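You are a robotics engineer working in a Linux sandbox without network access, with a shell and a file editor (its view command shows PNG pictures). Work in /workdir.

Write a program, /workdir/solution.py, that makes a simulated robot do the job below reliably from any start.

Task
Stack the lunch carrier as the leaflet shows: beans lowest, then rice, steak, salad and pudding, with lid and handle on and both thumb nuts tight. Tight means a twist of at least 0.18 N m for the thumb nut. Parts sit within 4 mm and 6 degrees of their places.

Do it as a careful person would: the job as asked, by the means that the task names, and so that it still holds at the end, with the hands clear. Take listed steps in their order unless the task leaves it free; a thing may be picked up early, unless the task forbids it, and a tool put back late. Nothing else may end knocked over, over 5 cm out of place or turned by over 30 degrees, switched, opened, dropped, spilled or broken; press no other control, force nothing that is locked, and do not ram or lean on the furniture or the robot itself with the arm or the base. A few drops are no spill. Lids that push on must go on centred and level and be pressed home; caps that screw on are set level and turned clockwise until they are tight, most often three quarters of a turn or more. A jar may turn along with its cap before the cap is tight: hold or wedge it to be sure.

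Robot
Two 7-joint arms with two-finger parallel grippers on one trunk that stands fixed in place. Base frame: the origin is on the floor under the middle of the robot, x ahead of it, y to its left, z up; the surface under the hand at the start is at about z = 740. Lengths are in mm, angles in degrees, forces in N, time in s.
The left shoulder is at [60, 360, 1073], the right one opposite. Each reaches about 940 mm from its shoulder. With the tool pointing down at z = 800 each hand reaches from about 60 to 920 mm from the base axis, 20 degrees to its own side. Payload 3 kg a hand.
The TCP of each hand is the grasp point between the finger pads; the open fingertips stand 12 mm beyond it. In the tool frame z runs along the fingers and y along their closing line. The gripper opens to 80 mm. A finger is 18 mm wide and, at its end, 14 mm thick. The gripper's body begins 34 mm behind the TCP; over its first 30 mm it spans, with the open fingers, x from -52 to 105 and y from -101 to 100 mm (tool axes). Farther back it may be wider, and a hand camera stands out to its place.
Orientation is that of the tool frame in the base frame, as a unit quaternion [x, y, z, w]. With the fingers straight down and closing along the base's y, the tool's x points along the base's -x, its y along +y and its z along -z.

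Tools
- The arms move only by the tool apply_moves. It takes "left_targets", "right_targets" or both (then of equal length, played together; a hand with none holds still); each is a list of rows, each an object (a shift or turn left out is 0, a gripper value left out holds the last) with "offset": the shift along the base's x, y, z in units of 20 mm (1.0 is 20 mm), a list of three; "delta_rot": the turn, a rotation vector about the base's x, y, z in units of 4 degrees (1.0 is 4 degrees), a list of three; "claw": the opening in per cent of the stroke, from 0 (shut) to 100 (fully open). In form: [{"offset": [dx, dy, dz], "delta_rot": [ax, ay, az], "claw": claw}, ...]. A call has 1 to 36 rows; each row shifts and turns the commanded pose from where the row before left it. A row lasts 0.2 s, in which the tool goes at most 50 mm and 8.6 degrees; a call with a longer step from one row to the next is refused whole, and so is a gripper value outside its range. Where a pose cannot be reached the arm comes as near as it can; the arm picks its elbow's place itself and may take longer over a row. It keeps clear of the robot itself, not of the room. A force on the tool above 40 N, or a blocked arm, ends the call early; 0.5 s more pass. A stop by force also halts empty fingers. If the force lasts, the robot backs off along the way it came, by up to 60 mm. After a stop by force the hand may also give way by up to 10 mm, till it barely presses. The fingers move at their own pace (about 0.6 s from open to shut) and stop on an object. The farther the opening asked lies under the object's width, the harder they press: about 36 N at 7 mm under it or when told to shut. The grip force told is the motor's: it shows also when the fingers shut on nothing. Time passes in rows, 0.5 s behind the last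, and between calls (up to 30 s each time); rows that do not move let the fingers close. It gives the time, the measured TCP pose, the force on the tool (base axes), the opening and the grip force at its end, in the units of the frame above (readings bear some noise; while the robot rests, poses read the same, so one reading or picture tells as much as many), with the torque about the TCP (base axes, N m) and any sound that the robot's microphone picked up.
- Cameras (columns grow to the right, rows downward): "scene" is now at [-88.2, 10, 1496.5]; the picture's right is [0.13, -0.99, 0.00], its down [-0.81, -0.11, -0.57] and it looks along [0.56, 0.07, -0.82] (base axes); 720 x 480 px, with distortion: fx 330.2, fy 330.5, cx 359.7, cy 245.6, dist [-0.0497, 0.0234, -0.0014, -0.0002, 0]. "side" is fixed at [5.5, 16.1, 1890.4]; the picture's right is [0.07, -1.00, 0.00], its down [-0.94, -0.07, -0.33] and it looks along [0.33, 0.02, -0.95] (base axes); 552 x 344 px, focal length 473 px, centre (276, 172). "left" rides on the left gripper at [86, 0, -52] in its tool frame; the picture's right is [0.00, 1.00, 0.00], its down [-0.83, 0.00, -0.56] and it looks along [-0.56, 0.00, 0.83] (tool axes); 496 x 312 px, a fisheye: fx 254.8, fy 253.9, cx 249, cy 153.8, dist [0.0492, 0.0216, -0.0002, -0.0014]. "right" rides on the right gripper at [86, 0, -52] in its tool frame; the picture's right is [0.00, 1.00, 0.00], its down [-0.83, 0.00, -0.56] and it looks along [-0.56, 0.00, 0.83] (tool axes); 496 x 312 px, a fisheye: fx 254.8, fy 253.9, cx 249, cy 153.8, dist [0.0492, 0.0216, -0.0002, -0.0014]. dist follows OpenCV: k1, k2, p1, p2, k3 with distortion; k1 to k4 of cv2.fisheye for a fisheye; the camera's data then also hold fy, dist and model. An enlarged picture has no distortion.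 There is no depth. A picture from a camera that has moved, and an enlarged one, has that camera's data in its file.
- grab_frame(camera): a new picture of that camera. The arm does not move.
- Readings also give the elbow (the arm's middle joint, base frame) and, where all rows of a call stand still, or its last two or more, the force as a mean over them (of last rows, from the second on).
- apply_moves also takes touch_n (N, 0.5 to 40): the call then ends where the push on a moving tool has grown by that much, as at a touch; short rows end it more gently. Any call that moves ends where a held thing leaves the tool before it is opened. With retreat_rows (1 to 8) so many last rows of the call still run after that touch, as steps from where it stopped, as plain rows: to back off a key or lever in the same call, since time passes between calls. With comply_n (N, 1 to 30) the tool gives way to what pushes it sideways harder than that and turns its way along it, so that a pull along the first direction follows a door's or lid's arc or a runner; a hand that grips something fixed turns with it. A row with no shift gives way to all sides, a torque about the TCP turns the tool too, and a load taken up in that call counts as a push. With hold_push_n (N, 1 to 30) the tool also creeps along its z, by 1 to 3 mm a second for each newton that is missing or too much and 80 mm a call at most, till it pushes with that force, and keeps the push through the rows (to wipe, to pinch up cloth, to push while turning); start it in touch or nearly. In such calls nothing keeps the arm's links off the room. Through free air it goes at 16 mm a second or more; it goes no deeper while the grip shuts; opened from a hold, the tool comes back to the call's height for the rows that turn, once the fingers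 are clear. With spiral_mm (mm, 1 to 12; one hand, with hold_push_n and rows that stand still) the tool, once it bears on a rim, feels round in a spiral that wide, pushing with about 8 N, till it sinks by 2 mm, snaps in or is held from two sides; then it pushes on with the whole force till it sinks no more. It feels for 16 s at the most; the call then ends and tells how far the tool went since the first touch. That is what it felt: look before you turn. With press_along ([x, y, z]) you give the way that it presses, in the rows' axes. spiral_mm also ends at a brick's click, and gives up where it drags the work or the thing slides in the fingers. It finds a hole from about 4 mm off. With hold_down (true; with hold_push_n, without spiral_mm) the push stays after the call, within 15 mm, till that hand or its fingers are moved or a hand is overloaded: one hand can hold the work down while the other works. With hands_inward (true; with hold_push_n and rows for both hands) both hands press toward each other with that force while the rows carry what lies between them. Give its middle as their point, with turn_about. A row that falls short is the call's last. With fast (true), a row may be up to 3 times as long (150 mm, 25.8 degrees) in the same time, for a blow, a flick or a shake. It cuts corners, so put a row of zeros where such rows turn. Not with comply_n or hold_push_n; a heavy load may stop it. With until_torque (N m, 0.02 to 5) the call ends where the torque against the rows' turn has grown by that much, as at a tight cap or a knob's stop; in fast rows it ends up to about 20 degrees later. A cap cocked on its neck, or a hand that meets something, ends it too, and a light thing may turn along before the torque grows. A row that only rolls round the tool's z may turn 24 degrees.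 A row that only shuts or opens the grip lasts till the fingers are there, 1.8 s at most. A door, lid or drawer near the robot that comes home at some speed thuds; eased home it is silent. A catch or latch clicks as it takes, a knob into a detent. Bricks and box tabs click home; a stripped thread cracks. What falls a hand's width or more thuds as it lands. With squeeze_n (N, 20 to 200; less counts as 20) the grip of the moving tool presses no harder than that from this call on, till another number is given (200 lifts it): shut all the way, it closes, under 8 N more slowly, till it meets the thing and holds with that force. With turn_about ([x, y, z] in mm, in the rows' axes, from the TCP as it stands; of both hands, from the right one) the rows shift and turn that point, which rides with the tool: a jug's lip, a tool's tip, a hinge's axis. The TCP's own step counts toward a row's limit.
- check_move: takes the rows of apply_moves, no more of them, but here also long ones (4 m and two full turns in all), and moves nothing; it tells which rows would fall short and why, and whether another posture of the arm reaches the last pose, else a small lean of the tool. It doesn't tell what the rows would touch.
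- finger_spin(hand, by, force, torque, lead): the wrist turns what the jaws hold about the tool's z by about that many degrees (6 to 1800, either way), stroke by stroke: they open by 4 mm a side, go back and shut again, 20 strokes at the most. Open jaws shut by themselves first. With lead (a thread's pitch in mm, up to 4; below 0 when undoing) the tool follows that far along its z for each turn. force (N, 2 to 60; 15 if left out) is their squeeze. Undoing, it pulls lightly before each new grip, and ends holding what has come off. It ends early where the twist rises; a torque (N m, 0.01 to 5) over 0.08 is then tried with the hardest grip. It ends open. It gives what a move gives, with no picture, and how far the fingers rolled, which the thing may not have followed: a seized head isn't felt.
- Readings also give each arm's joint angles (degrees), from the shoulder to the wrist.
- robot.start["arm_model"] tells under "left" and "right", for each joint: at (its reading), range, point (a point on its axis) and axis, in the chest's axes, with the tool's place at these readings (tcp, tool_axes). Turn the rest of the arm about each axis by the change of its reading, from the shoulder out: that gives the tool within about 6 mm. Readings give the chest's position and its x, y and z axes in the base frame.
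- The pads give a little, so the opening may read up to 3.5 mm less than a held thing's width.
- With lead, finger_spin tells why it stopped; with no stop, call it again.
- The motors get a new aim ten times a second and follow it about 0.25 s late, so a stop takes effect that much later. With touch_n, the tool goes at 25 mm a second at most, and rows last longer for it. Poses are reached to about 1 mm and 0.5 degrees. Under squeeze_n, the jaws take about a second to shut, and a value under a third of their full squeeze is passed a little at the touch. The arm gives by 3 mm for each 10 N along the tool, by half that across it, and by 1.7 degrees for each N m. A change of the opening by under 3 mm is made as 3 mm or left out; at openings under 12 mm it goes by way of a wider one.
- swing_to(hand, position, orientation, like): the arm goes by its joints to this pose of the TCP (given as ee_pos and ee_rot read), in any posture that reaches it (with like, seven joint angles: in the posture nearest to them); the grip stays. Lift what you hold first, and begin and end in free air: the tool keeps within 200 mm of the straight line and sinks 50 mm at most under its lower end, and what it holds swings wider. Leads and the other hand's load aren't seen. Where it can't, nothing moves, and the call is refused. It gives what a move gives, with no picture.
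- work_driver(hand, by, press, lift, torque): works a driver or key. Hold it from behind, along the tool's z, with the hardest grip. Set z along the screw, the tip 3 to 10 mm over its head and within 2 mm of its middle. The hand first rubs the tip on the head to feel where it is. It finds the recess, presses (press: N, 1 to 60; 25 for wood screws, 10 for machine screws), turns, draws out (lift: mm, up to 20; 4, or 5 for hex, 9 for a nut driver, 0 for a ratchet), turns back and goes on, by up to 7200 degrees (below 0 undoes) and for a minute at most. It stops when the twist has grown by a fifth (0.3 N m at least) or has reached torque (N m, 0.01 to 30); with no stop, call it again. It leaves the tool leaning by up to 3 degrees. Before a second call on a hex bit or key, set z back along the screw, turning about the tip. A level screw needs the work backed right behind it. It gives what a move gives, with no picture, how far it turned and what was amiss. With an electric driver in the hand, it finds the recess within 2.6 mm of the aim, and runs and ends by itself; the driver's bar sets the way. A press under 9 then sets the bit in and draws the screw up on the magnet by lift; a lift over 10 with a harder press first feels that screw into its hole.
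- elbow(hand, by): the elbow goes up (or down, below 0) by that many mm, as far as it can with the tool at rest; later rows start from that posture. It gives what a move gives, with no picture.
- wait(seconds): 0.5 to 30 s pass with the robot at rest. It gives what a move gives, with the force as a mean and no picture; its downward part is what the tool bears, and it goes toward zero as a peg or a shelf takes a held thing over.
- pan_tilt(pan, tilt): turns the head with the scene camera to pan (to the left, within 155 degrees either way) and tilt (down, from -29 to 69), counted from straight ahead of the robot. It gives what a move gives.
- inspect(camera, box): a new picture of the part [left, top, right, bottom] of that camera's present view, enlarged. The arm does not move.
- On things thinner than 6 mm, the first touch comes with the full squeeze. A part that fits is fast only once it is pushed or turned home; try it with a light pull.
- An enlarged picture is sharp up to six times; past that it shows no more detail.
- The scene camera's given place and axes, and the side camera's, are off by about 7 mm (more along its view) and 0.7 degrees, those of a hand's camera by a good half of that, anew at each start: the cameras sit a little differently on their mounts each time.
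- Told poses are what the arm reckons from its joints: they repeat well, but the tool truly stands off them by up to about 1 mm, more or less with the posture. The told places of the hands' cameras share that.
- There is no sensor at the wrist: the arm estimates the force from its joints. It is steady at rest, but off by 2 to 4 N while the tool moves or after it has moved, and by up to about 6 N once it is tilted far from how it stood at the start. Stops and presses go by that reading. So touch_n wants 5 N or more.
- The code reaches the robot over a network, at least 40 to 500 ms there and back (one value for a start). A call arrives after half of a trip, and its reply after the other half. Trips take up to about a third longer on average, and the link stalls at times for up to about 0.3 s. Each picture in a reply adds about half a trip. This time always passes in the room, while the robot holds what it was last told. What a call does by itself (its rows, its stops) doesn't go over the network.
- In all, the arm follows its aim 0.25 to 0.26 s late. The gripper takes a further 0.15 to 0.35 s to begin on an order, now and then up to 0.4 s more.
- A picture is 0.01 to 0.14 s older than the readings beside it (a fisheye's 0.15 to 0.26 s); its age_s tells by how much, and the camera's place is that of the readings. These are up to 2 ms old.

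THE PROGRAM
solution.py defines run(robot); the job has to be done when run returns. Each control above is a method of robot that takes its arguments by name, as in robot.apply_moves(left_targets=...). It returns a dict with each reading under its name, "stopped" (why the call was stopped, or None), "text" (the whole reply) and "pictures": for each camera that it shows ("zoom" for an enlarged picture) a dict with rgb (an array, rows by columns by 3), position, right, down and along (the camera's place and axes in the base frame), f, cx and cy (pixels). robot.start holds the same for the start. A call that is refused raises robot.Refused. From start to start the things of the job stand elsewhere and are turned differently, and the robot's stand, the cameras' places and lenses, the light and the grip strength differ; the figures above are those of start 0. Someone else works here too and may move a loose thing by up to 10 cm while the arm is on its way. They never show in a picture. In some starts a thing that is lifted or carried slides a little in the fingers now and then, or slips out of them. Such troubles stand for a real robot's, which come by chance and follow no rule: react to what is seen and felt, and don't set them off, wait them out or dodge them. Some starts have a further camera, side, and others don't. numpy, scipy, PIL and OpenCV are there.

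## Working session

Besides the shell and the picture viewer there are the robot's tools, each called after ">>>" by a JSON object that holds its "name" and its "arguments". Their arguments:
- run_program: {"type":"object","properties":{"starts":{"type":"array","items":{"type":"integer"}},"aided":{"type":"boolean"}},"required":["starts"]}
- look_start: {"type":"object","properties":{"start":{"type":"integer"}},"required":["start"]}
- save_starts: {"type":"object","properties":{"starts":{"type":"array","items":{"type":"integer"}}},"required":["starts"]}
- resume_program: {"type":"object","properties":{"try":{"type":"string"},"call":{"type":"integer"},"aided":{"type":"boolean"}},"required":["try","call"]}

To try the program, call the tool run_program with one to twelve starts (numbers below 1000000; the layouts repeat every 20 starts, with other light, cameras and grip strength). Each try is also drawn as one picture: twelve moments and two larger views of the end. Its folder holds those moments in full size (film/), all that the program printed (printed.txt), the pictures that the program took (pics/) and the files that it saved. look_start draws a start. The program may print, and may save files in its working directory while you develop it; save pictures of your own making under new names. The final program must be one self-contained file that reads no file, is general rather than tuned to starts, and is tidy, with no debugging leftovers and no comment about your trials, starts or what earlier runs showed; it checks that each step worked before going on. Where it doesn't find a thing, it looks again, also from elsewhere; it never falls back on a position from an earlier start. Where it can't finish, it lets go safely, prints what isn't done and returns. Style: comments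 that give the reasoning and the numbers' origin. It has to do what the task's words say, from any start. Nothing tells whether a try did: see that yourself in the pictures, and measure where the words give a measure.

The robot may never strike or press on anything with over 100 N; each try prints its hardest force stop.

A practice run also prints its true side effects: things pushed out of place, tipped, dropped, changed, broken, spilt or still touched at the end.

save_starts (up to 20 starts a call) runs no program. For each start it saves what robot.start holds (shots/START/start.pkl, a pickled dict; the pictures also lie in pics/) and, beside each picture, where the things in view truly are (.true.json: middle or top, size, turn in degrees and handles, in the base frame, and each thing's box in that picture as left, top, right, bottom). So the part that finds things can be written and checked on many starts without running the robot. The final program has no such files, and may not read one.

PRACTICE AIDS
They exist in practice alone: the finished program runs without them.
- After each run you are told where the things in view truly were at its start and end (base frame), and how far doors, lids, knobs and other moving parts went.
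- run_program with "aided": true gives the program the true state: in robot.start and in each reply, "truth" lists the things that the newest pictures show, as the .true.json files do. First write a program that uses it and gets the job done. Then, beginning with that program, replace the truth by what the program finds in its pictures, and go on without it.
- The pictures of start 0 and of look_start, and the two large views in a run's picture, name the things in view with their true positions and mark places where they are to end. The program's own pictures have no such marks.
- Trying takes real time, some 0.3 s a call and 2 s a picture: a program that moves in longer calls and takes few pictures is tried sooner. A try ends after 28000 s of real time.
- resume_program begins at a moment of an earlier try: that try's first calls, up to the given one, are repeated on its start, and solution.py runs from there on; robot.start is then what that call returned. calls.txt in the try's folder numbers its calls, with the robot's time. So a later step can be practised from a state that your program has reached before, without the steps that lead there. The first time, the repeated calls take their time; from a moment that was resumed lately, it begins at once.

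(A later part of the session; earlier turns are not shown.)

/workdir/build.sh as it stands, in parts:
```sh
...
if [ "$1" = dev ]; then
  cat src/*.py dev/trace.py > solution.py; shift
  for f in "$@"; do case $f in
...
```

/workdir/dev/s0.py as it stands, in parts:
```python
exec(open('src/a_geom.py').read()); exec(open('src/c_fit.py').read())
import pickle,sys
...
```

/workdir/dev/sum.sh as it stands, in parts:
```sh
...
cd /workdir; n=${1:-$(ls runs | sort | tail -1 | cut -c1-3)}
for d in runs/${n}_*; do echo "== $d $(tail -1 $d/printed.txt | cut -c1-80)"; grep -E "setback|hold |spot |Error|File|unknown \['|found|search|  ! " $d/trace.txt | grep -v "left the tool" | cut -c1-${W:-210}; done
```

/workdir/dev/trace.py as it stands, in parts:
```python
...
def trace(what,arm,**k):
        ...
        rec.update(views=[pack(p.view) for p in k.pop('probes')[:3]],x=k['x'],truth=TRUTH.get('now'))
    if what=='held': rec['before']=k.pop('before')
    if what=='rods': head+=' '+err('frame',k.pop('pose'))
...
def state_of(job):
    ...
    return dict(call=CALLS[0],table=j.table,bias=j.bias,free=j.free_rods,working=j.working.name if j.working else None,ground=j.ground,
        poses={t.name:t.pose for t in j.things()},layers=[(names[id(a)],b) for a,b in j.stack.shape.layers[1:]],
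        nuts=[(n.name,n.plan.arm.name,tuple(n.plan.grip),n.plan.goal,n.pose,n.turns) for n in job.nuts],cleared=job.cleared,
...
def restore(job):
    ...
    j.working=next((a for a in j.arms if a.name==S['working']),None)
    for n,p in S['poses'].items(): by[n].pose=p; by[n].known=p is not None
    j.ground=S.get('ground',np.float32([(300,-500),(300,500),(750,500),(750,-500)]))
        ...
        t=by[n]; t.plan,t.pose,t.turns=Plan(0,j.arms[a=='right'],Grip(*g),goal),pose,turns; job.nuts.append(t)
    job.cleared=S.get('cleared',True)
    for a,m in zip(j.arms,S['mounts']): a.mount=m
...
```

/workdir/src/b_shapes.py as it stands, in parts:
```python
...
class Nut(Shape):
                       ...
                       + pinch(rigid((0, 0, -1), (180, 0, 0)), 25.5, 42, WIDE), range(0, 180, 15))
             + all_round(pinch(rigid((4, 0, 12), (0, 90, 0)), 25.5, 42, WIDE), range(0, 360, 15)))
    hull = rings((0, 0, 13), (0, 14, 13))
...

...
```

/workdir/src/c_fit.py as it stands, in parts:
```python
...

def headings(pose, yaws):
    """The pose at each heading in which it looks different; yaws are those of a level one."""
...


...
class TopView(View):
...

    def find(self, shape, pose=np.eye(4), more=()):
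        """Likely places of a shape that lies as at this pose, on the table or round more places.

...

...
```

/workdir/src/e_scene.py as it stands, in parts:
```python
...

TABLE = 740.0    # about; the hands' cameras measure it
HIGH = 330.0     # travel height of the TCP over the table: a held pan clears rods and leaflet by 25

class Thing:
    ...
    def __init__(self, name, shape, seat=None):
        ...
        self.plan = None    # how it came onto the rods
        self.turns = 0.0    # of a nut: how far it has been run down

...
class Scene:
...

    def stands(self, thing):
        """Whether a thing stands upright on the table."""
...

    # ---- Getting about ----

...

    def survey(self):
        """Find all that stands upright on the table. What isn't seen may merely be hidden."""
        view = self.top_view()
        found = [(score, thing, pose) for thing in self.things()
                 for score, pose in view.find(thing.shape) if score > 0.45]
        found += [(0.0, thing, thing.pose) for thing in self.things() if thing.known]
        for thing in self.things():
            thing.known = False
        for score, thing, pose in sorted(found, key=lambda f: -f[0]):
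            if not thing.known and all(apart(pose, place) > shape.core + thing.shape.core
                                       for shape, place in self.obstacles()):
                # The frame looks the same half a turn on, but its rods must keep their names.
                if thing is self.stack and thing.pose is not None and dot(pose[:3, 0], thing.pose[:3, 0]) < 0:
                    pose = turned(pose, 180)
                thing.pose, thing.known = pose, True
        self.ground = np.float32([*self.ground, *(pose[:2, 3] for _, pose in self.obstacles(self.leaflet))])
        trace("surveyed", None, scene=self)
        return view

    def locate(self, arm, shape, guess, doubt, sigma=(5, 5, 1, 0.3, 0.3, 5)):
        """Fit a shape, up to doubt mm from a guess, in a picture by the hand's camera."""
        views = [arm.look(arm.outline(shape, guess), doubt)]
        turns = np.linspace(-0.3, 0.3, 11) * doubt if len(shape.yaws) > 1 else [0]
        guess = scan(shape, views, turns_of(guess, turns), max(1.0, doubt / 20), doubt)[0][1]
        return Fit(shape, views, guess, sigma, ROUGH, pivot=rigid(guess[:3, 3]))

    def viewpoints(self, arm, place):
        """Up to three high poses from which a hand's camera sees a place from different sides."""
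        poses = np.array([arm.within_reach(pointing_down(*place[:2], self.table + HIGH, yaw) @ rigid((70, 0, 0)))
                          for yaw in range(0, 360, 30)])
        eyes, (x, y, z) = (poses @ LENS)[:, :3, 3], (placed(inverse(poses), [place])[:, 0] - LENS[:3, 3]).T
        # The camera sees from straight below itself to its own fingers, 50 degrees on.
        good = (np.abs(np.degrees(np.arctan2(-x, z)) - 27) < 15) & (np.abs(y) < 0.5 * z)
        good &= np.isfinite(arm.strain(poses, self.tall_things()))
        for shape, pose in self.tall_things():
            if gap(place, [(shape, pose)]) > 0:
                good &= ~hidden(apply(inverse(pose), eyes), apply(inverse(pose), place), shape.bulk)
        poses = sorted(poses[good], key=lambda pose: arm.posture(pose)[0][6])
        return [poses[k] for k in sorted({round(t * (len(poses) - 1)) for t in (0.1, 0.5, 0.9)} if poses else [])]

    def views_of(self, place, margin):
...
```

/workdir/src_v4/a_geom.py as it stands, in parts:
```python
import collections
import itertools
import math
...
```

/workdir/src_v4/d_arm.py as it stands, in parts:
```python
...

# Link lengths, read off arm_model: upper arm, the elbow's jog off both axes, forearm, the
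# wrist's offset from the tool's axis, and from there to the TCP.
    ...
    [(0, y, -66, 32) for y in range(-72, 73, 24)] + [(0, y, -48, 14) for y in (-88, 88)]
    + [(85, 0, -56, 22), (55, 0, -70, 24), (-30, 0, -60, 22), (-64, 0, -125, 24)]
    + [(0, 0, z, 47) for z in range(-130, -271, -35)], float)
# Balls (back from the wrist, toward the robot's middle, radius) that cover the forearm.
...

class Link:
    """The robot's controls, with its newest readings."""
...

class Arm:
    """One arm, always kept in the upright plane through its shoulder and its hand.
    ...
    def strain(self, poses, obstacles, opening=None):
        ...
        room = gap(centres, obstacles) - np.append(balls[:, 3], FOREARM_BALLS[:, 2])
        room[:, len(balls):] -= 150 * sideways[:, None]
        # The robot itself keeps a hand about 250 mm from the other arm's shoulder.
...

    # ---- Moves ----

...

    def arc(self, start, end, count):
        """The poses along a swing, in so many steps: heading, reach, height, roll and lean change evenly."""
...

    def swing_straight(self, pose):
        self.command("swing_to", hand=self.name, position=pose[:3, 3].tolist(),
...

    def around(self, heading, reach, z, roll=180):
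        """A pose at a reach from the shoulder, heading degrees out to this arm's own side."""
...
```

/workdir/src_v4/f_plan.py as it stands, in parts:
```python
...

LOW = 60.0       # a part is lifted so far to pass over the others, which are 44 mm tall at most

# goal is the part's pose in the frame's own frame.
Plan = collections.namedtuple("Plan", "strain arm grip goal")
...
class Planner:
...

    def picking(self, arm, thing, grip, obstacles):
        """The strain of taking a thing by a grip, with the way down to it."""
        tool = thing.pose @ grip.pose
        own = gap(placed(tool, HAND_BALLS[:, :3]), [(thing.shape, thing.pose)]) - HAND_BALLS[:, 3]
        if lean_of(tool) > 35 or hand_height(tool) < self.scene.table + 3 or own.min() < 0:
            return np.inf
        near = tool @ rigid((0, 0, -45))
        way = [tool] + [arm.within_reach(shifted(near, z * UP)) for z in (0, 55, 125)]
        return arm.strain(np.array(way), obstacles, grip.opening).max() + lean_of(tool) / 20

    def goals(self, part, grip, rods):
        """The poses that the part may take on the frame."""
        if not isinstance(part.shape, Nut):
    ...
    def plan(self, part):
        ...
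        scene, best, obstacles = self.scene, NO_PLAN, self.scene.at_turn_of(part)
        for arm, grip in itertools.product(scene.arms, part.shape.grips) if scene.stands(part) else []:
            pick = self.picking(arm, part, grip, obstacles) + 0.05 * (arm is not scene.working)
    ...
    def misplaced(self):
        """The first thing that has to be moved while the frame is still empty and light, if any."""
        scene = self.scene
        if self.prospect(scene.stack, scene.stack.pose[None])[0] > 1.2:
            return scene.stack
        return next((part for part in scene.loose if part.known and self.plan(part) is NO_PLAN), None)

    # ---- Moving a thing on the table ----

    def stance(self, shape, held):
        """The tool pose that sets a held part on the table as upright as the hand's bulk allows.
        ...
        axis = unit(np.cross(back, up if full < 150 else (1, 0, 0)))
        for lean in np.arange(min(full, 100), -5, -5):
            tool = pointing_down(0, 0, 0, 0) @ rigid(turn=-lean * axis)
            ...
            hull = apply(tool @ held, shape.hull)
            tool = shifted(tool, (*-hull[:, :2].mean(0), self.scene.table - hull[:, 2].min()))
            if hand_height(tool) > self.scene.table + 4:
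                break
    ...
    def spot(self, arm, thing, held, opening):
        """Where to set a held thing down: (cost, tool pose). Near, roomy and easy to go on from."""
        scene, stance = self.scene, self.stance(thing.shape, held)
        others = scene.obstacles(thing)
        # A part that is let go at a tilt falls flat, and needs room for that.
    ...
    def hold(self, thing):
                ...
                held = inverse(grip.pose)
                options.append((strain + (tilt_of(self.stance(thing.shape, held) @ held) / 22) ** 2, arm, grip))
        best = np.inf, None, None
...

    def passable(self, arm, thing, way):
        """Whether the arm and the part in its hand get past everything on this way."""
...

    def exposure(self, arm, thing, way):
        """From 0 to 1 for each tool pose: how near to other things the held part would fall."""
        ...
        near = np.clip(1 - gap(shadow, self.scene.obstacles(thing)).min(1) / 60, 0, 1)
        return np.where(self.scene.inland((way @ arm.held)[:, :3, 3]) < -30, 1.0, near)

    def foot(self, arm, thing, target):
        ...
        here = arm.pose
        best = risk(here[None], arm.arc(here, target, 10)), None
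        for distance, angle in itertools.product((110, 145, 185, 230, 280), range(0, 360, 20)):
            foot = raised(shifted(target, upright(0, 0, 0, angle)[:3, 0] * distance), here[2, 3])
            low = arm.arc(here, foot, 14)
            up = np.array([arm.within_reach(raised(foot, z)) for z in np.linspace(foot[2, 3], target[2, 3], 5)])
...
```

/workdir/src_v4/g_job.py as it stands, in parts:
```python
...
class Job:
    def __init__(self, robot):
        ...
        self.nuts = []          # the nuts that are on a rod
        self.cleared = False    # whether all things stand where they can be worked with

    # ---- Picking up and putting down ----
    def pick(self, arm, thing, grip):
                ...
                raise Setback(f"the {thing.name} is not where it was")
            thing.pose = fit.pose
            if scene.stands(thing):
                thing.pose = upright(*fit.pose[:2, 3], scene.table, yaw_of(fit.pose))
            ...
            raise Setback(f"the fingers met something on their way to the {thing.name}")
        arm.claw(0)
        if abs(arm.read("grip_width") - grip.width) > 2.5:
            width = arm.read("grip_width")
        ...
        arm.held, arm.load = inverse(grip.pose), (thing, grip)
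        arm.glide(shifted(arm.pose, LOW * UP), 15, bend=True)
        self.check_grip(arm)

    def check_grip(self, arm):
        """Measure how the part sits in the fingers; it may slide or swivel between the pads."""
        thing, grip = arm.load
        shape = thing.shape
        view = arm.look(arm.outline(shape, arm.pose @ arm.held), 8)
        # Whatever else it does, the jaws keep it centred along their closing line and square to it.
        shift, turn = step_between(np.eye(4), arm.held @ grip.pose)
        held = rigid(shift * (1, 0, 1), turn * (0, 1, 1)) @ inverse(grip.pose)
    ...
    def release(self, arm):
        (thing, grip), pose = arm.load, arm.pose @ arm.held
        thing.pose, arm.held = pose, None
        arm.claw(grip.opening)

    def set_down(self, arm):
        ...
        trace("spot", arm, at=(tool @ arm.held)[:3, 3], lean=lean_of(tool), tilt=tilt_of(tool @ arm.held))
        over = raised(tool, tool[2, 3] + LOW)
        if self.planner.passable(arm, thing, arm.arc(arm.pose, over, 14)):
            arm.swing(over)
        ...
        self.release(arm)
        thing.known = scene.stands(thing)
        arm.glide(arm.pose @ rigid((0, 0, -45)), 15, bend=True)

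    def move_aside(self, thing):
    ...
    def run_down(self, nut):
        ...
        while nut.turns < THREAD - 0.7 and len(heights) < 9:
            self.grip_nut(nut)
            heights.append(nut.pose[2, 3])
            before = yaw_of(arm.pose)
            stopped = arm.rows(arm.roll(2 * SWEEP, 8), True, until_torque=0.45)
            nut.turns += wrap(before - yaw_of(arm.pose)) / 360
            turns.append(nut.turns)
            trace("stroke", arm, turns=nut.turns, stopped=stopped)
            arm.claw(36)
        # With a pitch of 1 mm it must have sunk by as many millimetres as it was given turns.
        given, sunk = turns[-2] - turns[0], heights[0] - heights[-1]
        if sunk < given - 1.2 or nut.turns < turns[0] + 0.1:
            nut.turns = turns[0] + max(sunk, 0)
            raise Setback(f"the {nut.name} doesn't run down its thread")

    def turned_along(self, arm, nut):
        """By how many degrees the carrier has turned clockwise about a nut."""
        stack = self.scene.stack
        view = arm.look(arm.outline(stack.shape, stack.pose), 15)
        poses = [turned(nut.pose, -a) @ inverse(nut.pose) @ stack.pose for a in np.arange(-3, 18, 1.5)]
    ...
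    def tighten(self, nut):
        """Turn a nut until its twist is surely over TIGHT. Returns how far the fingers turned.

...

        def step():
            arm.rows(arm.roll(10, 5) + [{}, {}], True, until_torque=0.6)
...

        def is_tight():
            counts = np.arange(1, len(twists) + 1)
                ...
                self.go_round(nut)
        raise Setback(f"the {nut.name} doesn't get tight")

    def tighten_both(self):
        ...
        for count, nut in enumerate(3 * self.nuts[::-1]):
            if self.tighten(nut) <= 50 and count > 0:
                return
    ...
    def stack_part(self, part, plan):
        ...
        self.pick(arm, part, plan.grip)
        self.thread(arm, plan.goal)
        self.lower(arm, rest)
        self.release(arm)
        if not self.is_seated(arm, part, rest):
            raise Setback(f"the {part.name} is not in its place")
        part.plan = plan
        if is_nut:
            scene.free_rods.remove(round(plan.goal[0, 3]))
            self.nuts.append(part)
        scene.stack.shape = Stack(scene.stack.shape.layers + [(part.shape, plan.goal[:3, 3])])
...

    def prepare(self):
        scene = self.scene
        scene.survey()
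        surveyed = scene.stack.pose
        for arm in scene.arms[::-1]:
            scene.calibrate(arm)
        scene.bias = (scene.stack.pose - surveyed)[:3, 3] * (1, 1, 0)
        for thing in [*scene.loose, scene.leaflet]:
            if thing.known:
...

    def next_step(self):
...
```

```bash
cd /workdir/dev && cat > d8.py <<'E'
from rv import *
for r in recs('023_start12'):
    if r['call'] in (367,369,398,400,429,431):
        T=r['views'][0]['tool']; B=apply(T,HAND_BALLS[:,:3]); d=np.hypot(B[:,0]-60,B[:,1]+360)-HAND_BALLS[:,3]
        print(r['call'],np.round(T[:3,3]),round(yaw_of(T)),round(lean_of(T)),'tcp',round(np.hypot(T[0,3]-60,T[1,3]+360)),'ball',round(d.min()),HAND_BALLS[d.argmin()])
E
python3 d8.py; grep -h "meet the other\|meet the" ../runs/*/trace.txt | wc -l;  grep -l "meet the" ../runs/*/trace.txt
```

```text
367 [ 260. -202. 1032.] 120 0 tcp 255 ball 152 [  0. -72. -66.  32.]
369 [ 260. -202. 1032.] 120 0 tcp 255 ball 152 [  0. -72. -66.  32.]
398 [ 260. -202. 1019.] 120 0 tcp 255 ball 152 [  0. -72. -66.  32.]
400 [ 260. -202. 1020.] 120 0 tcp 255 ball 152 [  0. -72. -66.  32.]
429 [ 261. -202. 1008.] 120 0 tcp 256 ball 152 [  0. -72. -66.  32.]
431 [ 261. -202. 1006.] 120 0 tcp 255 ball 152 [  0. -72. -66.  32.]
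12
../runs/023_start12/trace.txt
```

```bash
cd /workdir && cat > /tmp/e6.py <<'E'
import sys; sys.path.insert(0,'/workdir/dev')
from ed import F
f=F('src/c_fit.py')
f.span('''    def find(self, shape, pose=np.eye(4), more=()):''',None,'''    def find(self, shape, lying=np.eye(4), more=()):
        """Likely places of a shape, on the table or within 100 mm of more places.

        lying is its pose when at the origin. Returns (score, pose, place), best first.
        """
        def near(place, yaws, step, half):
            poses = [shifted(pose, place) for pose in headings(lying, yaws)]
            return [(score, pose, (pose @ inverse(lying))[:3, 3])
                    for score, pose in scan(shape, [self], poses, step, half)]

        tiles = [(x, y, self.table) for x in range(300, 1000, 200) for y in range(-600, 601, 200)
                 if self.shown[self.FAR - x - 100:self.FAR - x + 100, self.SIDE - y - 100:self.SIDE - y + 100].any()]
        rough = best_first(peak for tile in [*tiles, *more] for peak in near(tile, shape.rough_yaws, shape.step, 100))
        return best_first(near(place, shape.yaws, shape.step / 2.5, 3 * shape.step)[0] for _, _, place in rough[:8])
''')
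f.rep('''def headings(pose, yaws):''','''def best_first(scored):
    return sorted(scored, key=lambda entry: -entry[0])


def headings(pose, yaws):''')
f.save()

f=F('src/d_arm.py')
f.rep('''    + [(85, 0, -56, 22), (55, 0, -70, 24), (-30, 0, -60, 22), (-64, 0, -125, 24)]
''','''    + [(88, y, -59, 18) for y in (-6, 6)] + [(55, 0, -72, 22), (-38, 0, -58, 19), (-38, 0, -72, 19)]
''')
f.span('''        room[:, len(balls):] -= 150''','''    # ---- Moves ----''','''        room[:, len(balls):] = np.minimum(
            room[:, len(balls):], centres[:, len(balls):, 2] - TABLE - FOREARM_BALLS[:, 2]) - 150 * sideways[:, None]
        # The robot itself keeps a hand about 160 mm from the other arm's shoulder.
        across = np.linalg.norm(centres[:, :len(balls), :2] - self.shoulder[:2] * (1, -1), axis=-1) - balls[:, 3]
        return (tightness(room.min(1), 30) + tightness(slack - 3, 20) + tightness(span - SPAN[0], 40)
                + tightness(SPAN[1] - span, 50) + tightness(across.min(1) - 175, 100)
                + tightness(0.55 - sideways, 0.4))

''')
f.rep('''# Link lengths, read''','''TABLE = 740.0    # about; the hands' cameras measure it
# Link lengths, read''')
f.span('''    def arc(self, start, end, count):''','''    def swing_straight''','''    def arc(self, start, end, fineness=1):
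        """The poses along a swing: heading, reach, height, roll and lean change evenly.

        A swing sags as the elbow opens or the hand leans; between these poses, 150 mm and
        25 degrees apart at the most, that is under 10 mm.
        """
        def polar(pose):
            out, joints = pose[:3, 3] - self.shoulder, self.posture(pose)[0]
            yaw = self.side * (joints[6] - joints[0]) + 180
            lean = step_between(np.eye(4), inverse(pointing_down(*pose[:3, 3], yaw)) @ pose)[1]
            return np.array([math.degrees(math.atan2(out[1], out[0])), math.hypot(*out[:2]), pose[2, 3], yaw, *lean])

        stops = [polar(start), polar(end)]
        # Rolling at a strong lean would tilt the hand out of the arm's plane: it travels upright.
        if np.linalg.norm(stops[1][4:] - stops[0][4:]) > 25:
            stops[1:1] = [stop * (1, 1, 1, 1, 0, 0, 0) for stop in stops if np.linalg.norm(stop[4:]) > 12]
        way = stops[:1]
        for a, b in zip(stops, stops[1:]):
            legs = math.ceil(max(abs(b[1] - a[1]) / 150, np.linalg.norm(b[4:] - a[4:]) / 25, 1))
            way += list(np.linspace(a, b, fineness * legs + 1)[1:])
        return np.array([pointing_down(*apply(upright(*self.shoulder[:2], z, heading), (reach, 0, 0)), yaw)
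                         @ rigid(turn=lean) for heading, reach, z, yaw, *lean in way])

    def swing(self, target):
        """Swing to a pose, in free air."""
        for pose in self.arc(self.pose, self.within_reach(target))[1:]:
            pose = self.within_reach(pose)
            self.command("swing_to", hand=self.name, position=pose[:3, 3].tolist(),
                         orientation=Rotation.from_matrix(pose[:3, :3]).as_quat().tolist(),
                         like=self.posture(pose)[0].tolist())

''')
f.span('''    def swing_straight''','''    def around''','')
f.save()

f=F('src/e_scene.py')
f.rep('''TABLE = 740.0    # about; the hands' cameras measure it
''','')
f.rep('''        self.turns = 0.0    # of''','''        self.tries = []     # the (arm, grip) of each try to take it
        self.turns = 0.0    # of''')
f.span('''    def survey(self):''','''    def locate(''','''    def survey(self):
        """Find all that stands upright on the table. What isn't seen may merely be hidden."""
        view = self.top_view()
        for _, thing, pose in best_first((score, thing, pose) for thing in self.things()
                                         for score, pose, _ in view.find(thing.shape) if score > 0.45):
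            if not thing.known and all(apart(pose, place) > shape.core + thing.shape.core
                                       for shape, place in self.obstacles()):
                self.note(thing, pose)
        trace("surveyed", None, scene=self)

    def note(self, thing, pose):
        # The frame looks the same half a turn on, but its rods must keep their names.
        if thing is self.stack and thing.pose is not None and dot(pose[:3, 0], thing.pose[:3, 0]) < 0:
            pose = turned(pose, 180)
        thing.pose, thing.known = pose, True
        if thing is not self.leaflet:
            self.ground = np.float32([*self.ground, pose[:2, 3]])

    def sightings(self, thing):
        """Places where a thing may lie, likeliest first. Further looks are taken only as needed."""
        shape, stack = thing.shape, self.stack
        on_top = [stack.pose[:3, 3] + (stack.shape.height - 5) * UP] if stack.known else []
        alike = [t.pose[:3, 3] for t in self.things() if t.known and type(t.shape) is type(shape)]

        def seen_in(view, rests):
            # The upright outline also marks a part that leans. The others mislead more easily.
            for rest in rests:
                yield from [place for score, _, place in view.find(shape, shape.lying(rest), on_top)
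                            if score > (0.5 if any(rest) else 0.3)
                            and all(np.linalg.norm(place - other) > 1.5 * shape.core for other in alike)][:3]

        view = self.top_view()
        yield from seen_in(view, shape.rests[:1])
        last = np.array([500.0, 0, 0]) if thing.pose is None else shape.middle(thing.pose)
        if on_top and thing.pose is not None and gap(last, [(stack.shape, raised(stack.pose, last[2]))]) < 20:
            yield from (on_top[0], thing.pose[:3, 3])
        yield np.append(last[:2], self.table)
        yield from seen_in(view, shape.rests[1:])
        # The carrier or an arm may hide it from the scene camera: the hands' cameras go looking.
        stations = grid(240, 240, 480, 0).reshape(-1, 3) + (540, 0, self.table)
        for station in sorted(stations, key=lambda place: np.linalg.norm(place - last)):
            for view in self.views_of(station, 170):
                yield from seen_in(TopView([view], self.table), shape.rests[:2])

    def examine(self, thing, place):
        """The pose of a thing that lies in any way near a place, or None."""
        shape = thing.shape
        place = np.append(place[:2], max(place[2], self.table + 18))
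        views = self.views_of(place, np.ptp(shape.hull[:, 0]) / 2 + 9 * shape.step)
        fits = []
        for turns in (shape.rests, shape.leanings) if len(views) > 1 else ():
            if not any(fit.share() > 0.85 for fit in fits):
                fits += [fit for turn in turns for fit in tumbled(shape, views, place, turn)
                         if gap(shape.middle(fit.pose), self.obstacles()) > 0]
        fit = max(fits, key=Fit.evidence, default=None)
        trace("examined", self.working, part=thing, place=place, best=fit, views=views)
        # The right part in the right pose gives a share of 0.75 or more, anything else under 0.6.
        if fit is None or fit.share() < 0.62:
            return None
        if isinstance(shape, Pan):
            tops = [TopView([view], self.table) for view in views]
            pans = [part for part in parts() if isinstance(part.shape, Pan)]
            if min(pans, key=lambda pan: sum(np.sum(top.discord(pan.shape, fit.pose, np.zeros((1, 3))))
                                             for top in tops)).name != thing.name:
                return None
        return fit.pose

    def search(self, thing):
        """Find a thing that was moved, has fallen or is hidden, and see how it lies."""
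        tried = []
        for place in self.sightings(thing):
            if all(np.linalg.norm(place - other) > 4 * thing.shape.step for other in tried):
                tried.append(place)
                pose = self.examine(thing, place)
                if pose is not None:
                    return self.note(thing, self.settled(pose))
        raise Lost(f"the {thing.name} can't be found")

''')
f.span('''    def stands(self, thing):''','''    # ---- Getting about''','''    def stands(self, pose):
        """Whether a thing at this pose stands upright on the table."""
        return tilt_of(pose) < 3 and pose[2, 3] < self.table + 4

    def settled(self, pose):
        """The pose, less its errors of height and tilt if it stands on the table."""
        return upright(*pose[:2, 3], self.table, yaw_of(pose)) if self.stands(pose) else pose

''')
f.rep('''        poses = np.array([arm.within_reach(pointing_down(*place[:2], self.table + HIGH, yaw) @ rigid((70, 0, 0)))
                          for yaw in range(0, 360, 30)])
''','''        # The camera looks best about 23 degrees off the tool's axis.
        back = 0.42 * (self.table + HIGH - LENS[2, 3] - place[2]) - LENS[0, 3]
        poses = np.array([arm.within_reach(pointing_down(*place[:2], self.table + HIGH, yaw) @ rigid((back, 0, 0)))
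                          for yaw in range(0, 360, 30)])
''')
f.save()
F('src/d_arm.py').rep('''class Link:''','''class Lost(Setback):
    """A thing is nowhere to be seen."""


class Link:''').save()

f=F('src/f_plan.py')
f.rep('''LOW = 60.0       # a part is lifted so far to pass over the others, which are 44 mm tall at most

''','')
f.span('''    def picking(''','''    def goals(''','''    def picking(self, arm, thing, grip, obstacles):
        """The strain of taking a thing by a grip, with the way down to it. A new try differs if it can."""
        tool = thing.pose @ grip.pose
        own = gap(placed(tool, HAND_BALLS[:, :3]), [(thing.shape, thing.pose)]) - HAND_BALLS[:, 3]
        if lean_of(tool) > 42 or hand_height(tool) < self.scene.table + 3 or own.min() < 0:
            return np.inf
        near = tool @ rigid((0, 0, -45))
        way = [tool] + [arm.within_reach(shifted(near, z * UP)) for z in (0, 55, 125)]
        tried = sum(0.15 + 0.5 * (g is grip) for a, g in thing.tries if a is arm)
        return arm.strain(np.array(way), obstacles, grip.opening).max() + lean_of(tool) / 20 + tried

''')
f.rep('if scene.stands(part) else []','if scene.stands(part.pose) else []')
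f.rep('''        if self.prospect(scene.stack, scene.stack.pose[None])[0] > 1.2:
            return scene.stack
        return next((part for part in scene.loose if part.known and self.plan(part) is NO_PLAN), None)
''','''        if len(scene.stack.tries) < 3 and self.prospect(scene.stack, scene.stack.pose[None])[0] > 1.2:
            return scene.stack
        return next((part for part in scene.loose
                     if part.known and len(part.tries) < 4 and self.plan(part) is NO_PLAN), None)
''')
f.rep('''            tool = shifted(tool, (*-hull[:, :2].mean(0), self.scene.table - hull[:, 2].min()))
''','''            lowest = min(hull[:, 2].min(), apply(tool, [(9, 0, 12), (-9, 0, 12)])[:, 2].min())
            tool = shifted(tool, (*-shape.middle(tool @ held)[:2], self.scene.table - lowest))
''')
f.rep('''        for lean in np.arange(min(full, 100), -5, -5):''','''        for lean in np.arange(min(full, 100), -2, -2):''')
f.rep('''            if hand_height(tool) > self.scene.table + 4:''','''            if hand_height(tool) > self.scene.table + 3.5:''')
f.span('''    def passable(''','''    def exposure''','''    def lift(self, thing):
        """How far a thing is lifted to pass over the other loose parts, by 18 mm."""
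        tops = [apply(t.pose, t.shape.hull)[:, 2].max() for t in self.scene.loose if t.known and t is not thing]
        return max([self.scene.table + 14, *tops]) - self.scene.table + 18

    def passable(self, arm, thing, way):
        """Whether the arm and the part in its hand get past everything on this way."""
        scene, others = self.scene, self.scene.obstacles(thing)
        hull = placed(way[1:] @ arm.held, thing.shape.hull)
        return (np.isfinite(arm.strain(way[1:], others)).all() and gap(hull, others).min() > 6
                and gap(hull, scene.tall_things(thing)).min() > 18 and hull[..., 2].min() > scene.table + 12)

''')
f.rep('''        return np.where(self.scene.inland((way @ arm.held)[:, :3, 3]) < -30, 1.0, near)''','''        # What falls may bounce on by 100 mm and more, so the table's edges count too.
        return np.maximum(near, np.clip(0.75 - self.scene.inland((way @ arm.held)[:, :3, 3]) / 130, 0, 1))''')
f.rep('arm.arc(here, target, 10)','arm.arc(here, target, 8)').rep('arm.arc(here, foot, 14)','arm.arc(here, foot, 10)')
f.save()

f=F('src/g_job.py')
f.rep('''        scene = self.scene
        scene.travel(arm, thing.pose @ grip.pose)
''','''        scene = self.scene
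        thing.tries.append((arm, grip))
        scene.travel(arm, thing.pose @ grip.pose)
''')
f.span('''            thing.pose = fit.pose
            if scene.stands''','''        arm.claw(0)
        if abs(''','''            thing.pose = scene.settled(fit.pose)
        # From here on the fingers may shift it.
        thing.known, tool = False, thing.pose @ grip.pose
        if arm.glide(tool, 5, TOUCH) or np.linalg.norm(step_between(arm.pose, tool)[0]) > 2.5:
            raise Setback(f"the fingers don't get to the {thing.name}")
''')
f.rep('''        arm.glide(shifted(arm.pose, LOW * UP), 15, bend=True)
        self.check_grip(arm)
''','''        arm.glide(shifted(arm.pose, self.planner.lift(thing) * UP), 15, bend=True)
        # It may have fallen over a rod.
        if gap(apply(thing.pose, thing.shape.hull), scene.tall_things(thing)).min() < 10 < thing.pose[2, 3] - scene.table:
            arm.rise(scene.table + HIGH)
        self.check_grip(arm)
''')
f.rep('''        over = raised(tool, tool[2, 3] + LOW)
        if self.planner.passable(arm, thing, arm.arc(arm.pose, over, 14)):''','''        over = shifted(tool, self.planner.lift(thing) * UP)
        if self.planner.passable(arm, thing, arm.arc(arm.pose, over, 10)):''')
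f.rep('''        thing.known = scene.stands(thing)
        arm.glide(arm.pose @ rigid((0, 0, -45)), 15, bend=True)
''','''        # What was let go at a tilt has to be looked at again.
        thing.known, thing.pose = scene.stands(thing.pose), scene.settled(thing.pose)
        arm.glide(arm.pose @ rigid((0, 0, -45)), 15, bend=True)
''')
f.span('''        """Turn a nut until its twist is surely''','''        def step():''','''        """Turn a nut until it stalls at a twist surely over TIGHT. Returns how far the fingers turned.

        The twist is read from the joints: each reading scatters by 0.07 N m about an offset.
        So the offset is taken in free air, and the nut is turned in steps of 10 degrees until
        the mean of the last few readings is over the mark by three times its own scatter.
        The nut has stalled if it forces the jaws apart, or takes the carrier along.
        """
        arm, twists = nut.plan.arm, []

''')
f.rep('def is_tight():','def is_strong():')
f.span('''            self.grip_nut(nut)
            for _ in range(round(SWEEP / 5)):''','''        raise Setback(f"the {nut.name} doesn't get tight")''','''            self.grip_nut(nut)
            widths = [arm.read("grip_width")]
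            for _ in range(round(SWEEP / 5)):
                twists.append(step() - offset)
                widths.append(arm.read("grip_width"))
                trace("twist", arm, twist=twists[-1], offset=offset)
                along = self.turned_along(arm, nut) if twists[-1] > 0.1 else 0
                tight = is_strong() and (along > 2 or widths[-1] > min(widths) + 0.6)
                # From about 0.3 N m on the carrier turns along, and it tips if that goes on.
                if tight or along > 4:
                    break
            arm.claw(36)
            if tight or along > 4:
                self.go_over(nut)
                if tight:
                    return 10 * len(twists)
                self.go_round(nut)
''')
f.rep('self.tighten(nut) <= 50','self.tighten(nut) <= 70')
f.rep('''        self.thread(arm, plan.goal)
        self.lower(arm, rest)
        self.release(arm)
        if not''','''        try:
            self.thread(arm, plan.goal)
            self.lower(arm, rest)
        except Slip:
            # From right over the rods it may have run down them to its place.
            if apart(part.pose, scene.stack.pose @ rest) > 10:
                raise
        self.release(arm)
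        if not''')
f.rep('''        (thing, grip), pose = arm.load, arm.pose @ arm.held
        thing.pose, arm.held = pose, None
        arm.claw(grip.opening)
''','''        thing, grip = arm.load
        if arm.held is not None:
            thing.pose, arm.held = arm.pose @ arm.held, None
        arm.claw(grip.opening)
''')
f.span('''    def prepare(self):''',None,'''    def prepare(self):
        """Find the things, and then, on the frame, the errors of all three cameras."""
        scene = self.scene
        scene.survey()
        surveyed = scene.stack.pose
        if surveyed is None:
            scene.search(scene.stack)
        for arm in scene.arms[::-1]:
            try:
                scene.calibrate(arm)
            except Setback:
                surveyed, scene.stack.known = None, False
                scene.search(scene.stack)
                scene.calibrate(arm)
        if surveyed is not None:
            scene.bias = (scene.stack.pose - surveyed)[:3, 3] * (1, 1, 0)
        for thing in [*scene.loose, scene.leaflet]:
            if thing.known:
                thing.pose = raised(shifted(thing.pose, scene.bias), scene.table)
        self.prepared = True
        trace("checkpoint", None, job=self)

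    def next_step(self):
        """Do what is most urgent as things stand."""
        scene = self.scene
        holding = [arm for arm in scene.arms if arm.held is not None]
        missing = [thing for thing in (scene.stack, *scene.loose) if not thing.known
                   and (thing.pose is not None or thing in scene.loose[:1])]
        if holding:
            holding[0].rise(scene.table + HIGH)
            self.set_down(holding[0])
        elif not self.prepared:
            self.prepare()
        elif missing:
            scene.search(missing[0])
        elif not self.cleared:
            thing = self.planner.misplaced() if self.failures < 2 else None
            self.cleared = thing is None
            if thing is not None:
                self.move_aside(thing)
        elif self.nuts and self.nuts[-1].turns < THREAD - 0.7:
            self.run_down(self.nuts[-1])
            trace("checkpoint", None, job=self)
        elif not scene.loose:
            self.tighten_both()
            self.done = True
        else:
            part, plan = scene.loose[0], self.planner.plan(scene.loose[0])
            trace("plan", plan.arm, part=part, plan=plan)
            if plan is NO_PLAN:
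                self.move_aside(part)
            else:
                self.stack_part(part, plan)

    def clear_hands(self):
        """Set down what is still held, if need be on whatever lies under it, and park the arms."""
        scene = self.scene
        for arm in scene.by_turns():
            if arm.held is not None:
                with contextlib.suppress(Setback):
                    arm.rise(scene.table + HIGH)
                    self.set_down(arm)
            with contextlib.suppress(Setback):
                if arm.held is not None:
                    arm.glide(raised(arm.pose, scene.table), 5, TOUCH, bend=True)
                    self.release(arm)
                scene.park(arm)

    def run(self):
        loose = self.scene.loose
        # The job takes 14 steps, and each part that slips up to six more.
        for _ in range(80):
            left = len(loose)
            try:
                self.next_step()
            except Setback as setback:
                print("Setback:", setback)
                trace("setback " + str(setback), None, job=self, slip=isinstance(setback, Slip))
                # A slip is mere chance, and a thorough search isn't worth many repeats.
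                self.failures += {Slip: 0.25, Lost: 2.5}.get(type(setback), 1)
            if len(loose) < left:
                self.failures = 0
            if self.done or self.failures >= 5:
                break
        self.clear_hands()
        undone = [f"the {part.name} is not on" for part in loose] + ["the thumb nuts are not tight"]
        print("Done." if self.done else "Not done: " + "; ".join(undone))


def run(robot):
    Job(robot).run()
''')
f.rep('''        self.cleared = False    # whether all things stand where they can be worked with
''','''        self.prepared = False   # whether the cameras are calibrated
        self.cleared = False    # whether all things stand where they can be worked with
        self.done = False
        self.failures = 0.0     # since the last part went on
''')
f.save()
F('src/a_geom.py').rep('import itertools','import contextlib\nimport itertools').save()
f=F('dev/trace.py')
f.rep('''    if what=='held': rec''','''    if what=='examined':
        t=k.pop('part'); b=k.pop('best'); V=k.pop('views'); rec.update(name=t.name,shape=shape_rec(t.shape),views=[pack(v) for v in V],truth=TRUTH.get('now'),place=k['place'])
        head+=f" {t.name} views {len(V)}"
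        if b: rec['pose']=b.pose; head+=f" share {b.share():.2f} e {b.evidence():.0f} {err(t.name,b.pose)}"
    if what=='held': rec''')
f.rep("job.cleared=S.get('cleared',True)","job.cleared=S.get('cleared',True); job.prepared=True")
f.rep("by[n].pose=p; by[n].known=p is not None","by[n].pose=p; by[n].known=p is not None and n not in S.get('unknown',[])")
f.rep("poses={t.name","unknown=[t.name for t in j.things() if not t.known],poses={t.name")
f.save()
E
python3 /tmp/e6.py; sed -i 's/|hold |spot /|hold |spot |examined/; s/"setback|hold |spot |Error/"setback|hold |spot |examined|Error/' dev/sum.sh; cat dev/sum.sh; ./build.sh dev; cat dev/p0.py
```

```text
#!/bin/sh
# summary of the newest run (or run number $1)
cd /workdir; n=${1:-$(ls runs | sort | tail -1 | cut -c1-3)}
for d in runs/${n}_*; do echo "== $d $(tail -1 $d/printed.txt | cut -c1-80)"; grep -E "setback|hold |spot |examined|Error|File|unknown \['|found|search|  ! " $d/trace.txt | grep -v "left the tool" | cut -c1-${W:-210}; done
import sys,pickle,time,glob; sys.path.insert(0,'/workdir')
for f in sorted(glob.glob('/workdir/src/*.py')): exec(open(f).read())
def trace(*a,**k): pass
from lay import layout
class Rb: pass
def job_for(k):
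    r=Rb(); r.start=pickle.load(open(f'shots/{k}/start.pkl','rb')); j=Job(r); L=layout(k); s=j.scene
    for t in s.things():
        key={'frame':'carrier frame','lid':'carrier lid','handle':'carrying handle','leaflet':'carrier leaflet'}.get(t.name,'thumb nut' if 'nut' in t.name else t.name)
        u=next((u for u in L if u['name']==key),None)
        if u is None: continue
        L.remove(u); t.pose=upright(*u['centre'][:2],740,u['yaw']); t.known=True
        if t.name=='leaflet': t.pose=t.pose@upright(0,-96.5,0,90)
    s.ground=np.float32([p[:2,3] for _,p in s.obstacles(s.leaflet)])
    return j
def put(arm,pose):
    arm.link.readings[arm.name+'_ee_pos']=pose[:3,3]; arm.link.readings[arm.name+'_ee_rot']=Rotation.from_matrix(pose[:3,:3]).as_quat()
def move(j,t,out):
    P=j.planner; t0=time.time()
    try: arm,g=P.hold(t)
    except Setback as e: out.append('[NO MOVE]'); return False
    c,tool=P.spot(arm,t,inverse(g.pose),g.opening); new=tool@inverse(g.pose)
    out.append(f"[move {t.name[:5]} {arm.name[0]} lean{lean_of(t.pose@g.pose):.0f} {t.pose[:2,3].round()}->{new[:2,3].round()} {yaw_of(t.pose):.0f}->{yaw_of(new):.0f} tilt {tilt_of(new):.0f} c{c:.1f} {time.time()-t0:.0f}s]"); t.pose=upright(*new[:2,3],740,yaw_of(new)); return True
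if __name__=='__main__':
  for k in [int(a) for a in sys.argv[1:]] or range(20):
    j=job_for(k); s=j.scene; P=j.planner; out=[]; t0=time.time()
    for _ in range(5):
        t=P.misplaced()
        if t is None or not move(j,t,out): break
    out.append(f'{time.time()-t0:.0f}s')
    for part in list(s.loose):
        p=P.plan(part)
        if p.arm is None and move(j,part,out): p=P.plan(part)
        o=f"{part.name[:3]} {p.arm.name[0] if p.arm else '-'}{p.strain:.1f}"
        if p.arm:
            a=p.arm; put(a,a.within_reach(shifted(part.pose@p.grip.pose,60*UP))); a.held=inverse(p.grip.pose)
            tg=s.stack.pose@raised(p.goal,TIP+22)@p.grip.pose; f=P.foot(a,part,tg); f2=a.pose if f is None else f
            o+=f"/{'h' if f is None else ''}{apart(f2,tg):.0f}/{P.exposure(a,part,f2[None])[0]:.1f}"
        out.append(o); s.loose.remove(part); s.working=p.arm
        if 'nut' in part.name and p.arm: s.free_rods.remove(round(p.goal[0,3]))
        s.stack.shape=Stack(s.stack.shape.layers+[(part.shape,p.goal[:3,3] if p.arm else part.seat*UP)])
    print(f'{k:2d}',*out,round(time.time()-t0,1),flush=True)
```

```bash
cd /workdir && cat > /tmp/e7.py <<'E'
import sys; sys.path.insert(0,'/workdir/dev')
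from ed import F
f=F('src/e_scene.py')
f.rep('''        if thing is not self.leaflet:
            self.ground = np.float32([*self.ground, pose[:2, 3]])
''','')
f.rep('''        trace("surveyed"''','''        self.ground = np.float32([pose[:2, 3] for _, pose in self.obstacles(self.leaflet)])
        trace("surveyed"''')
f.rep('''                fits += [fit for turn in turns for fit in tumbled(shape, views, place, turn)
                         if gap(shape.middle(fit.pose), self.obstacles()) > 0]
''','''                # Another thing doesn't count, but a nut may lie round a rod.
                fits += [fit for turn in turns for fit in tumbled(shape, views, place, turn)
                         if gap(shape.middle(fit.pose) + (6, 0, 0), self.obstacles()) > 0]
''')
f.save()
f=F('src/g_job.py')
f.rep('''.min() < 10 < thing.pose[2, 3] - scene.table:''','''.min() < 10:''')
f.rep('''        if surveyed is not None:
            scene.bias''','''        if surveyed is not None and apart(scene.stack.pose, surveyed) < 25:
            scene.bias''')
f.rep('''                surveyed, scene.stack.known = None, False
''','''                scene.stack.known = False
''')
f.save()
F('src/b_shapes.py').rep("25.5, 42, WIDE), range(0, 360, 15)))","25.5, 42, WIDE), (90, 270)))").save()
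F('src/d_arm.py').rep('''class Arm:''','''def fingertips_height(pose, opening):
    return apply(pose, list(itertools.product((9, -9), (opening / 2 + 14, -opening / 2 - 14), [12])))[:, 2].min()


class Arm:''').save()
f=F('src/f_plan.py')
f.rep('''        if lean_of(tool) > 42 or hand_height(tool) < self.scene.table + 3 or own.min() < 0:
''','''        lowest = min(hand_height(tool) - 2, fingertips_height(tool, grip.opening))
        if lean_of(tool) > 42 or lowest < self.scene.table + 1 or own.min() < 0:
''')
f.rep('''    def stance(self, shape, held):''','''    def stance(self, shape, held, opening):''')
f.rep('''apply(tool, [(9, 0, 12), (-9, 0, 12)])[:, 2].min())''','''fingertips_height(tool, opening))''')
f.rep('self.stance(thing.shape, held)\n','self.stance(thing.shape, held, opening)\n')
f.rep('''                options.append((strain + (tilt_of(self.stance(thing.shape, held) @ held) / 22) ** 2, arm, grip))''',
'''                tilt = tilt_of(self.stance(thing.shape, held, grip.opening) @ held)
                options.append((strain + (tilt / 22) ** 2, arm, grip))''')
f.save()
E
python3 /tmp/e7.py; cat > dev/u0.py <<'E'
from p0 import *
for k,idx,turn,hd in ((3,7,(180,0,0),0),(5,7,(90,0,0),30),(5,8,(90,0,0),120),(9,7,(90,0,0),250),(12,7,(180,0,0),0),(3,6,(95,0,0),40),(3,6,(95,0,0),130),(3,5,(180,0,0),40),(3,4,(87,0,0),40),(3,4,(33,0,0),100)):
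    j=job_for(k); s=j.scene; P=j.planner; t=s.loose[idx]
    s.stack.shape=Stack(s.stack.shape.layers+[(p.shape,p.seat*UP) for p in s.loose[:min(idx,7)]]); s.loose=s.loose[min(idx,7):]
    t.pose=upright(*t.pose[:2,3],740,hd)@t.shape.lying(turn); t0=time.time()
    try: arm,g=P.hold(t)
    except Setback as e: print(k,t.name,turn,e); continue
    held=inverse(g.pose); c,tool=P.spot(arm,t,held,g.opening); new=tool@held
    put(arm,arm.within_reach(shifted(t.pose@g.pose,P.lift(t)*UP))); arm.held=held; way=arm.arc(arm.pose,shifted(tool,P.lift(t)*UP),10)
    print(k,t.name,turn,arm.name,t.pose[:2,3].round(),'->',new[:2,3].round(),f'lean {lean_of(t.pose@g.pose):.0f}->{lean_of(tool):.0f} tilt {tilt_of(new):.0f} w {g.width} gap {apply(new,t.shape.hull)[:,2].min()-740:.1f} tcp {tool[2,3]-740:.0f} c {c:.1f}',P.passable(arm,t,way),len(way),arm.posture(tool)[0].round(),f'{time.time()-t0:.0f}s',flush=True)
E
export OMP_NUM_THREADS=1 OPENBLAS_NUM_THREADS=1; (python3 dev/u0.py > /tmp/a.txt 2>&1 & python3 dev/p0.py 0 1 2 3 4 5 6 7 8 9 10 11 12 > /tmp/b.txt 2>&1; wait); cat /tmp/a.txt /tmp/b.txt | cut -c1-330
```

```text
3 first thumb nut (180, 0, 0) right [ 410. -284.] -> [ 457. -248.] lean 30->50 tilt 100 w 25.5 gap 0.0 tcp 16 c 0.7 True 51 [ 16.  41.   0. 112.   0.  77.   0.] 8s
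5 first thumb nut (90, 0, 0) neither hand can move the first thumb nut
5 second thumb nut (90, 0, 0) right [295. -46.] -> [404. -97.] lean 10->54 tilt 46 w 25.5 gap 0.0 tcp 22 c 0.8 False 41 [ 37.  44.   0. 106.   0.  84.   0.] 1s
9 first thumb nut (90, 0, 0) left [515. -26.] -> [476.  -2.] lean 20->52 tilt 18 w 25.5 gap 0.0 tcp 17 c 0.8 True 51 [ 48.  59.   0.  76.   0.  95. -14.] 4s
12 first thumb nut (180, 0, 0) right [ 265. -206.] -> [ 305. -120.] lean 30->50 tilt 100 w 25.5 gap 0.0 tcp 16 c 0.8 False 61 [ 44.  33.   0. 127.   0.  69.   0.] 6s
3 handle (95, 0, 0) left [445.  40.] -> [406.  45.] lean 5->68 tilt 22 w 62 gap -0.0 tcp 38 c 0.1 True 41 [ 42.  57.   0.  83.   0. 108.   0.] 2s
3 handle (95, 0, 0) left [442.   9.] -> [406.  19.] lean 5->68 tilt 22 w 62 gap 0.0 tcp 38 c 0.1 True 41 [ 45.  60.   0.  77.   0. 111.   0.] 3s
3 lid (180, 0, 0) right [ 630. -420.] -> [ 328. -116.] lean 30->100 tilt 50 w 22 gap -0.0 tcp 118 c 1.4 False 81 [ 54.  58.   0.  86.   0. 137.   3.] 2s
3 pudding pan (87, 0, 0) left [499. 245.] -> [411. 247.] lean 3->58 tilt 32 w 42 gap 0.0 tcp 69 c 0.2 True 41 [ 18.  37.   0. 112.   0.  89.  90.] 4s
3 pudding pan (33, 0, 0) left [501. 227.] -> [500. 225.] lean 21->20 tilt 0 w 4.3 gap 0.0 tcp 42 c 0.0 True 31 [ 26.  23.   0. 135.   0.  41. -19.] 6s
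 0 2s bea l0.7/145/0.7 ric l0.1/185/0.1 ste r0.1/185/0.1 sal l0.3/185/0.2 pud l0.0/185/0.0 lid r0.1/185/0.0 han r1.6/185/0.1 fir r0.4/110/0.0 sec l0.5/280/0.0 15.0
 1 1s bea l0.1/230/0.0 ric r0.1/230/0.1 ste r0.1/230/0.0 sal l0.2/230/0.0 pud r0.1/145/0.5 lid l0.6/230/0.0 han r0.1/230/0.0 fir r0.4/230/0.0 sec r0.8/110/0.0 14.4
 2 2s bea l0.1/145/1.0 ric r0.1/185/0.2 ste r0.1/145/0.6 sal l0.8/185/0.5 pud l0.1/230/0.2 lid r0.1/185/0.2 han l0.1/230/0.0 fir l0.4/280/0.0 sec l1.5/145/0.0 14.6
 3 2s bea l0.1/145/1.0 ric l0.1/230/0.1 ste l0.0/230/0.1 sal r0.9/280/0.2 pud r0.0/230/0.3 lid r0.1/230/0.1 han r0.0/145/0.0 fir l0.4/145/0.0 sec l0.6/145/0.0 16.3
 4 2s bea l0.1/145/1.0 ric r0.1/185/0.6 ste r0.2/185/0.3 sal l0.4/185/0.3 pud l0.0/230/0.0 lid r0.3/230/0.5 han r0.0/110/0.5 fir r0.3/110/0.1 sec l0.4/280/0.3 15.5
 5 [move bean  l lean0 [571. 481.]->[400. -50.] -6->130 tilt 0 c3.4 3s] 5s bea r1.5/h160/0.6 ric l1.0/185/0.2 ste r0.4/230/0.0 sal l0.1/230/0.0 pud l0.1/185/0.1 lid r0.3/185/0.2 han l0.2/185/0.0 fir l1.1/145/0.2 sec r0.4/145/0.0 18.7
 6 2s bea l0.1/145/1.0 ric l0.1/185/0.4 ste r0.1/185/0.4 sal l0.1/185/0.4 pud l0.0/185/0.0 lid r0.1/185/0.3 han r0.1/110/0.5 fir r0.3/230/0.0 sec l0.4/110/0.0 13.6
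 7 1s bea l0.7/110/1.0 ric l0.1/h270/0.2 ste l0.0/185/0.2 sal l0.1/185/0.2 pud l0.0/230/0.0 lid r0.1/185/0.4 han r0.0/145/0.0 fir l1.7/230/0.0 sec r0.4/110/0.0 16.6
 8 2s bea l0.1/185/0.7 ric l0.1/185/0.5 ste r0.6/145/0.5 sal l0.1/185/0.6 pud l0.0/230/0.0 lid r0.7/185/0.5 han r0.0/145/0.3 fir r0.3/h213/0.0 sec l1.3/110/0.0 19.6
 9 2s bea l1.2/185/0.4 ric r0.2/185/0.2 ste l0.1/185/0.1 sal l0.0/185/0.1 pud l0.0/230/0.0 lid r0.3/185/0.2 han l0.1/185/0.1 fir l0.3/110/0.1 sec l0.9/185/0.0 17.3
10 2s bea l0.7/110/1.0 ric r0.2/185/0.3 ste r0.0/145/0.8 sal l0.1/230/0.5 pud l0.0/230/0.0 lid r0.2/230/0.0 han r0.0/230/0.0 fir r0.3/145/0.0 sec r0.6/h143/0.8 14.6
11 [move handl r lean20 [ 491. -247.]->[ 525. -300.] 174->-143 tilt 0 c0.3 2s] 4s bea l0.1/185/0.6 ric r0.9/185/0.3 ste r0.0/145/0.5 sal r0.0/145/0.5 pud r0.0/185/0.0 lid r0.1/230/0.0 han r0.1/145/0.1 fir r0.3/145/0.0 sec r0.3/230/0.0 16.3
12 [move bean  l lean0 [549. 416.]->[500. 325.] -35->-30 tilt 0 c0.5 3s] [move secon l lean20 [ 268. -347.]->[ 400. -300.] 136->-108 tilt 0 c0.6 5s] 10s bea r0.2/110/1.0 ric r0.0/185/0.3 ste r0.0/280/0.1 sal r0.7/280/0.1 pud r0.0/230/0.0 lid r0.1/185/0.3 han l0.1/185/0.0 fir l0.9/110/0.0 sec l0.4/230/0.0 21.9
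```

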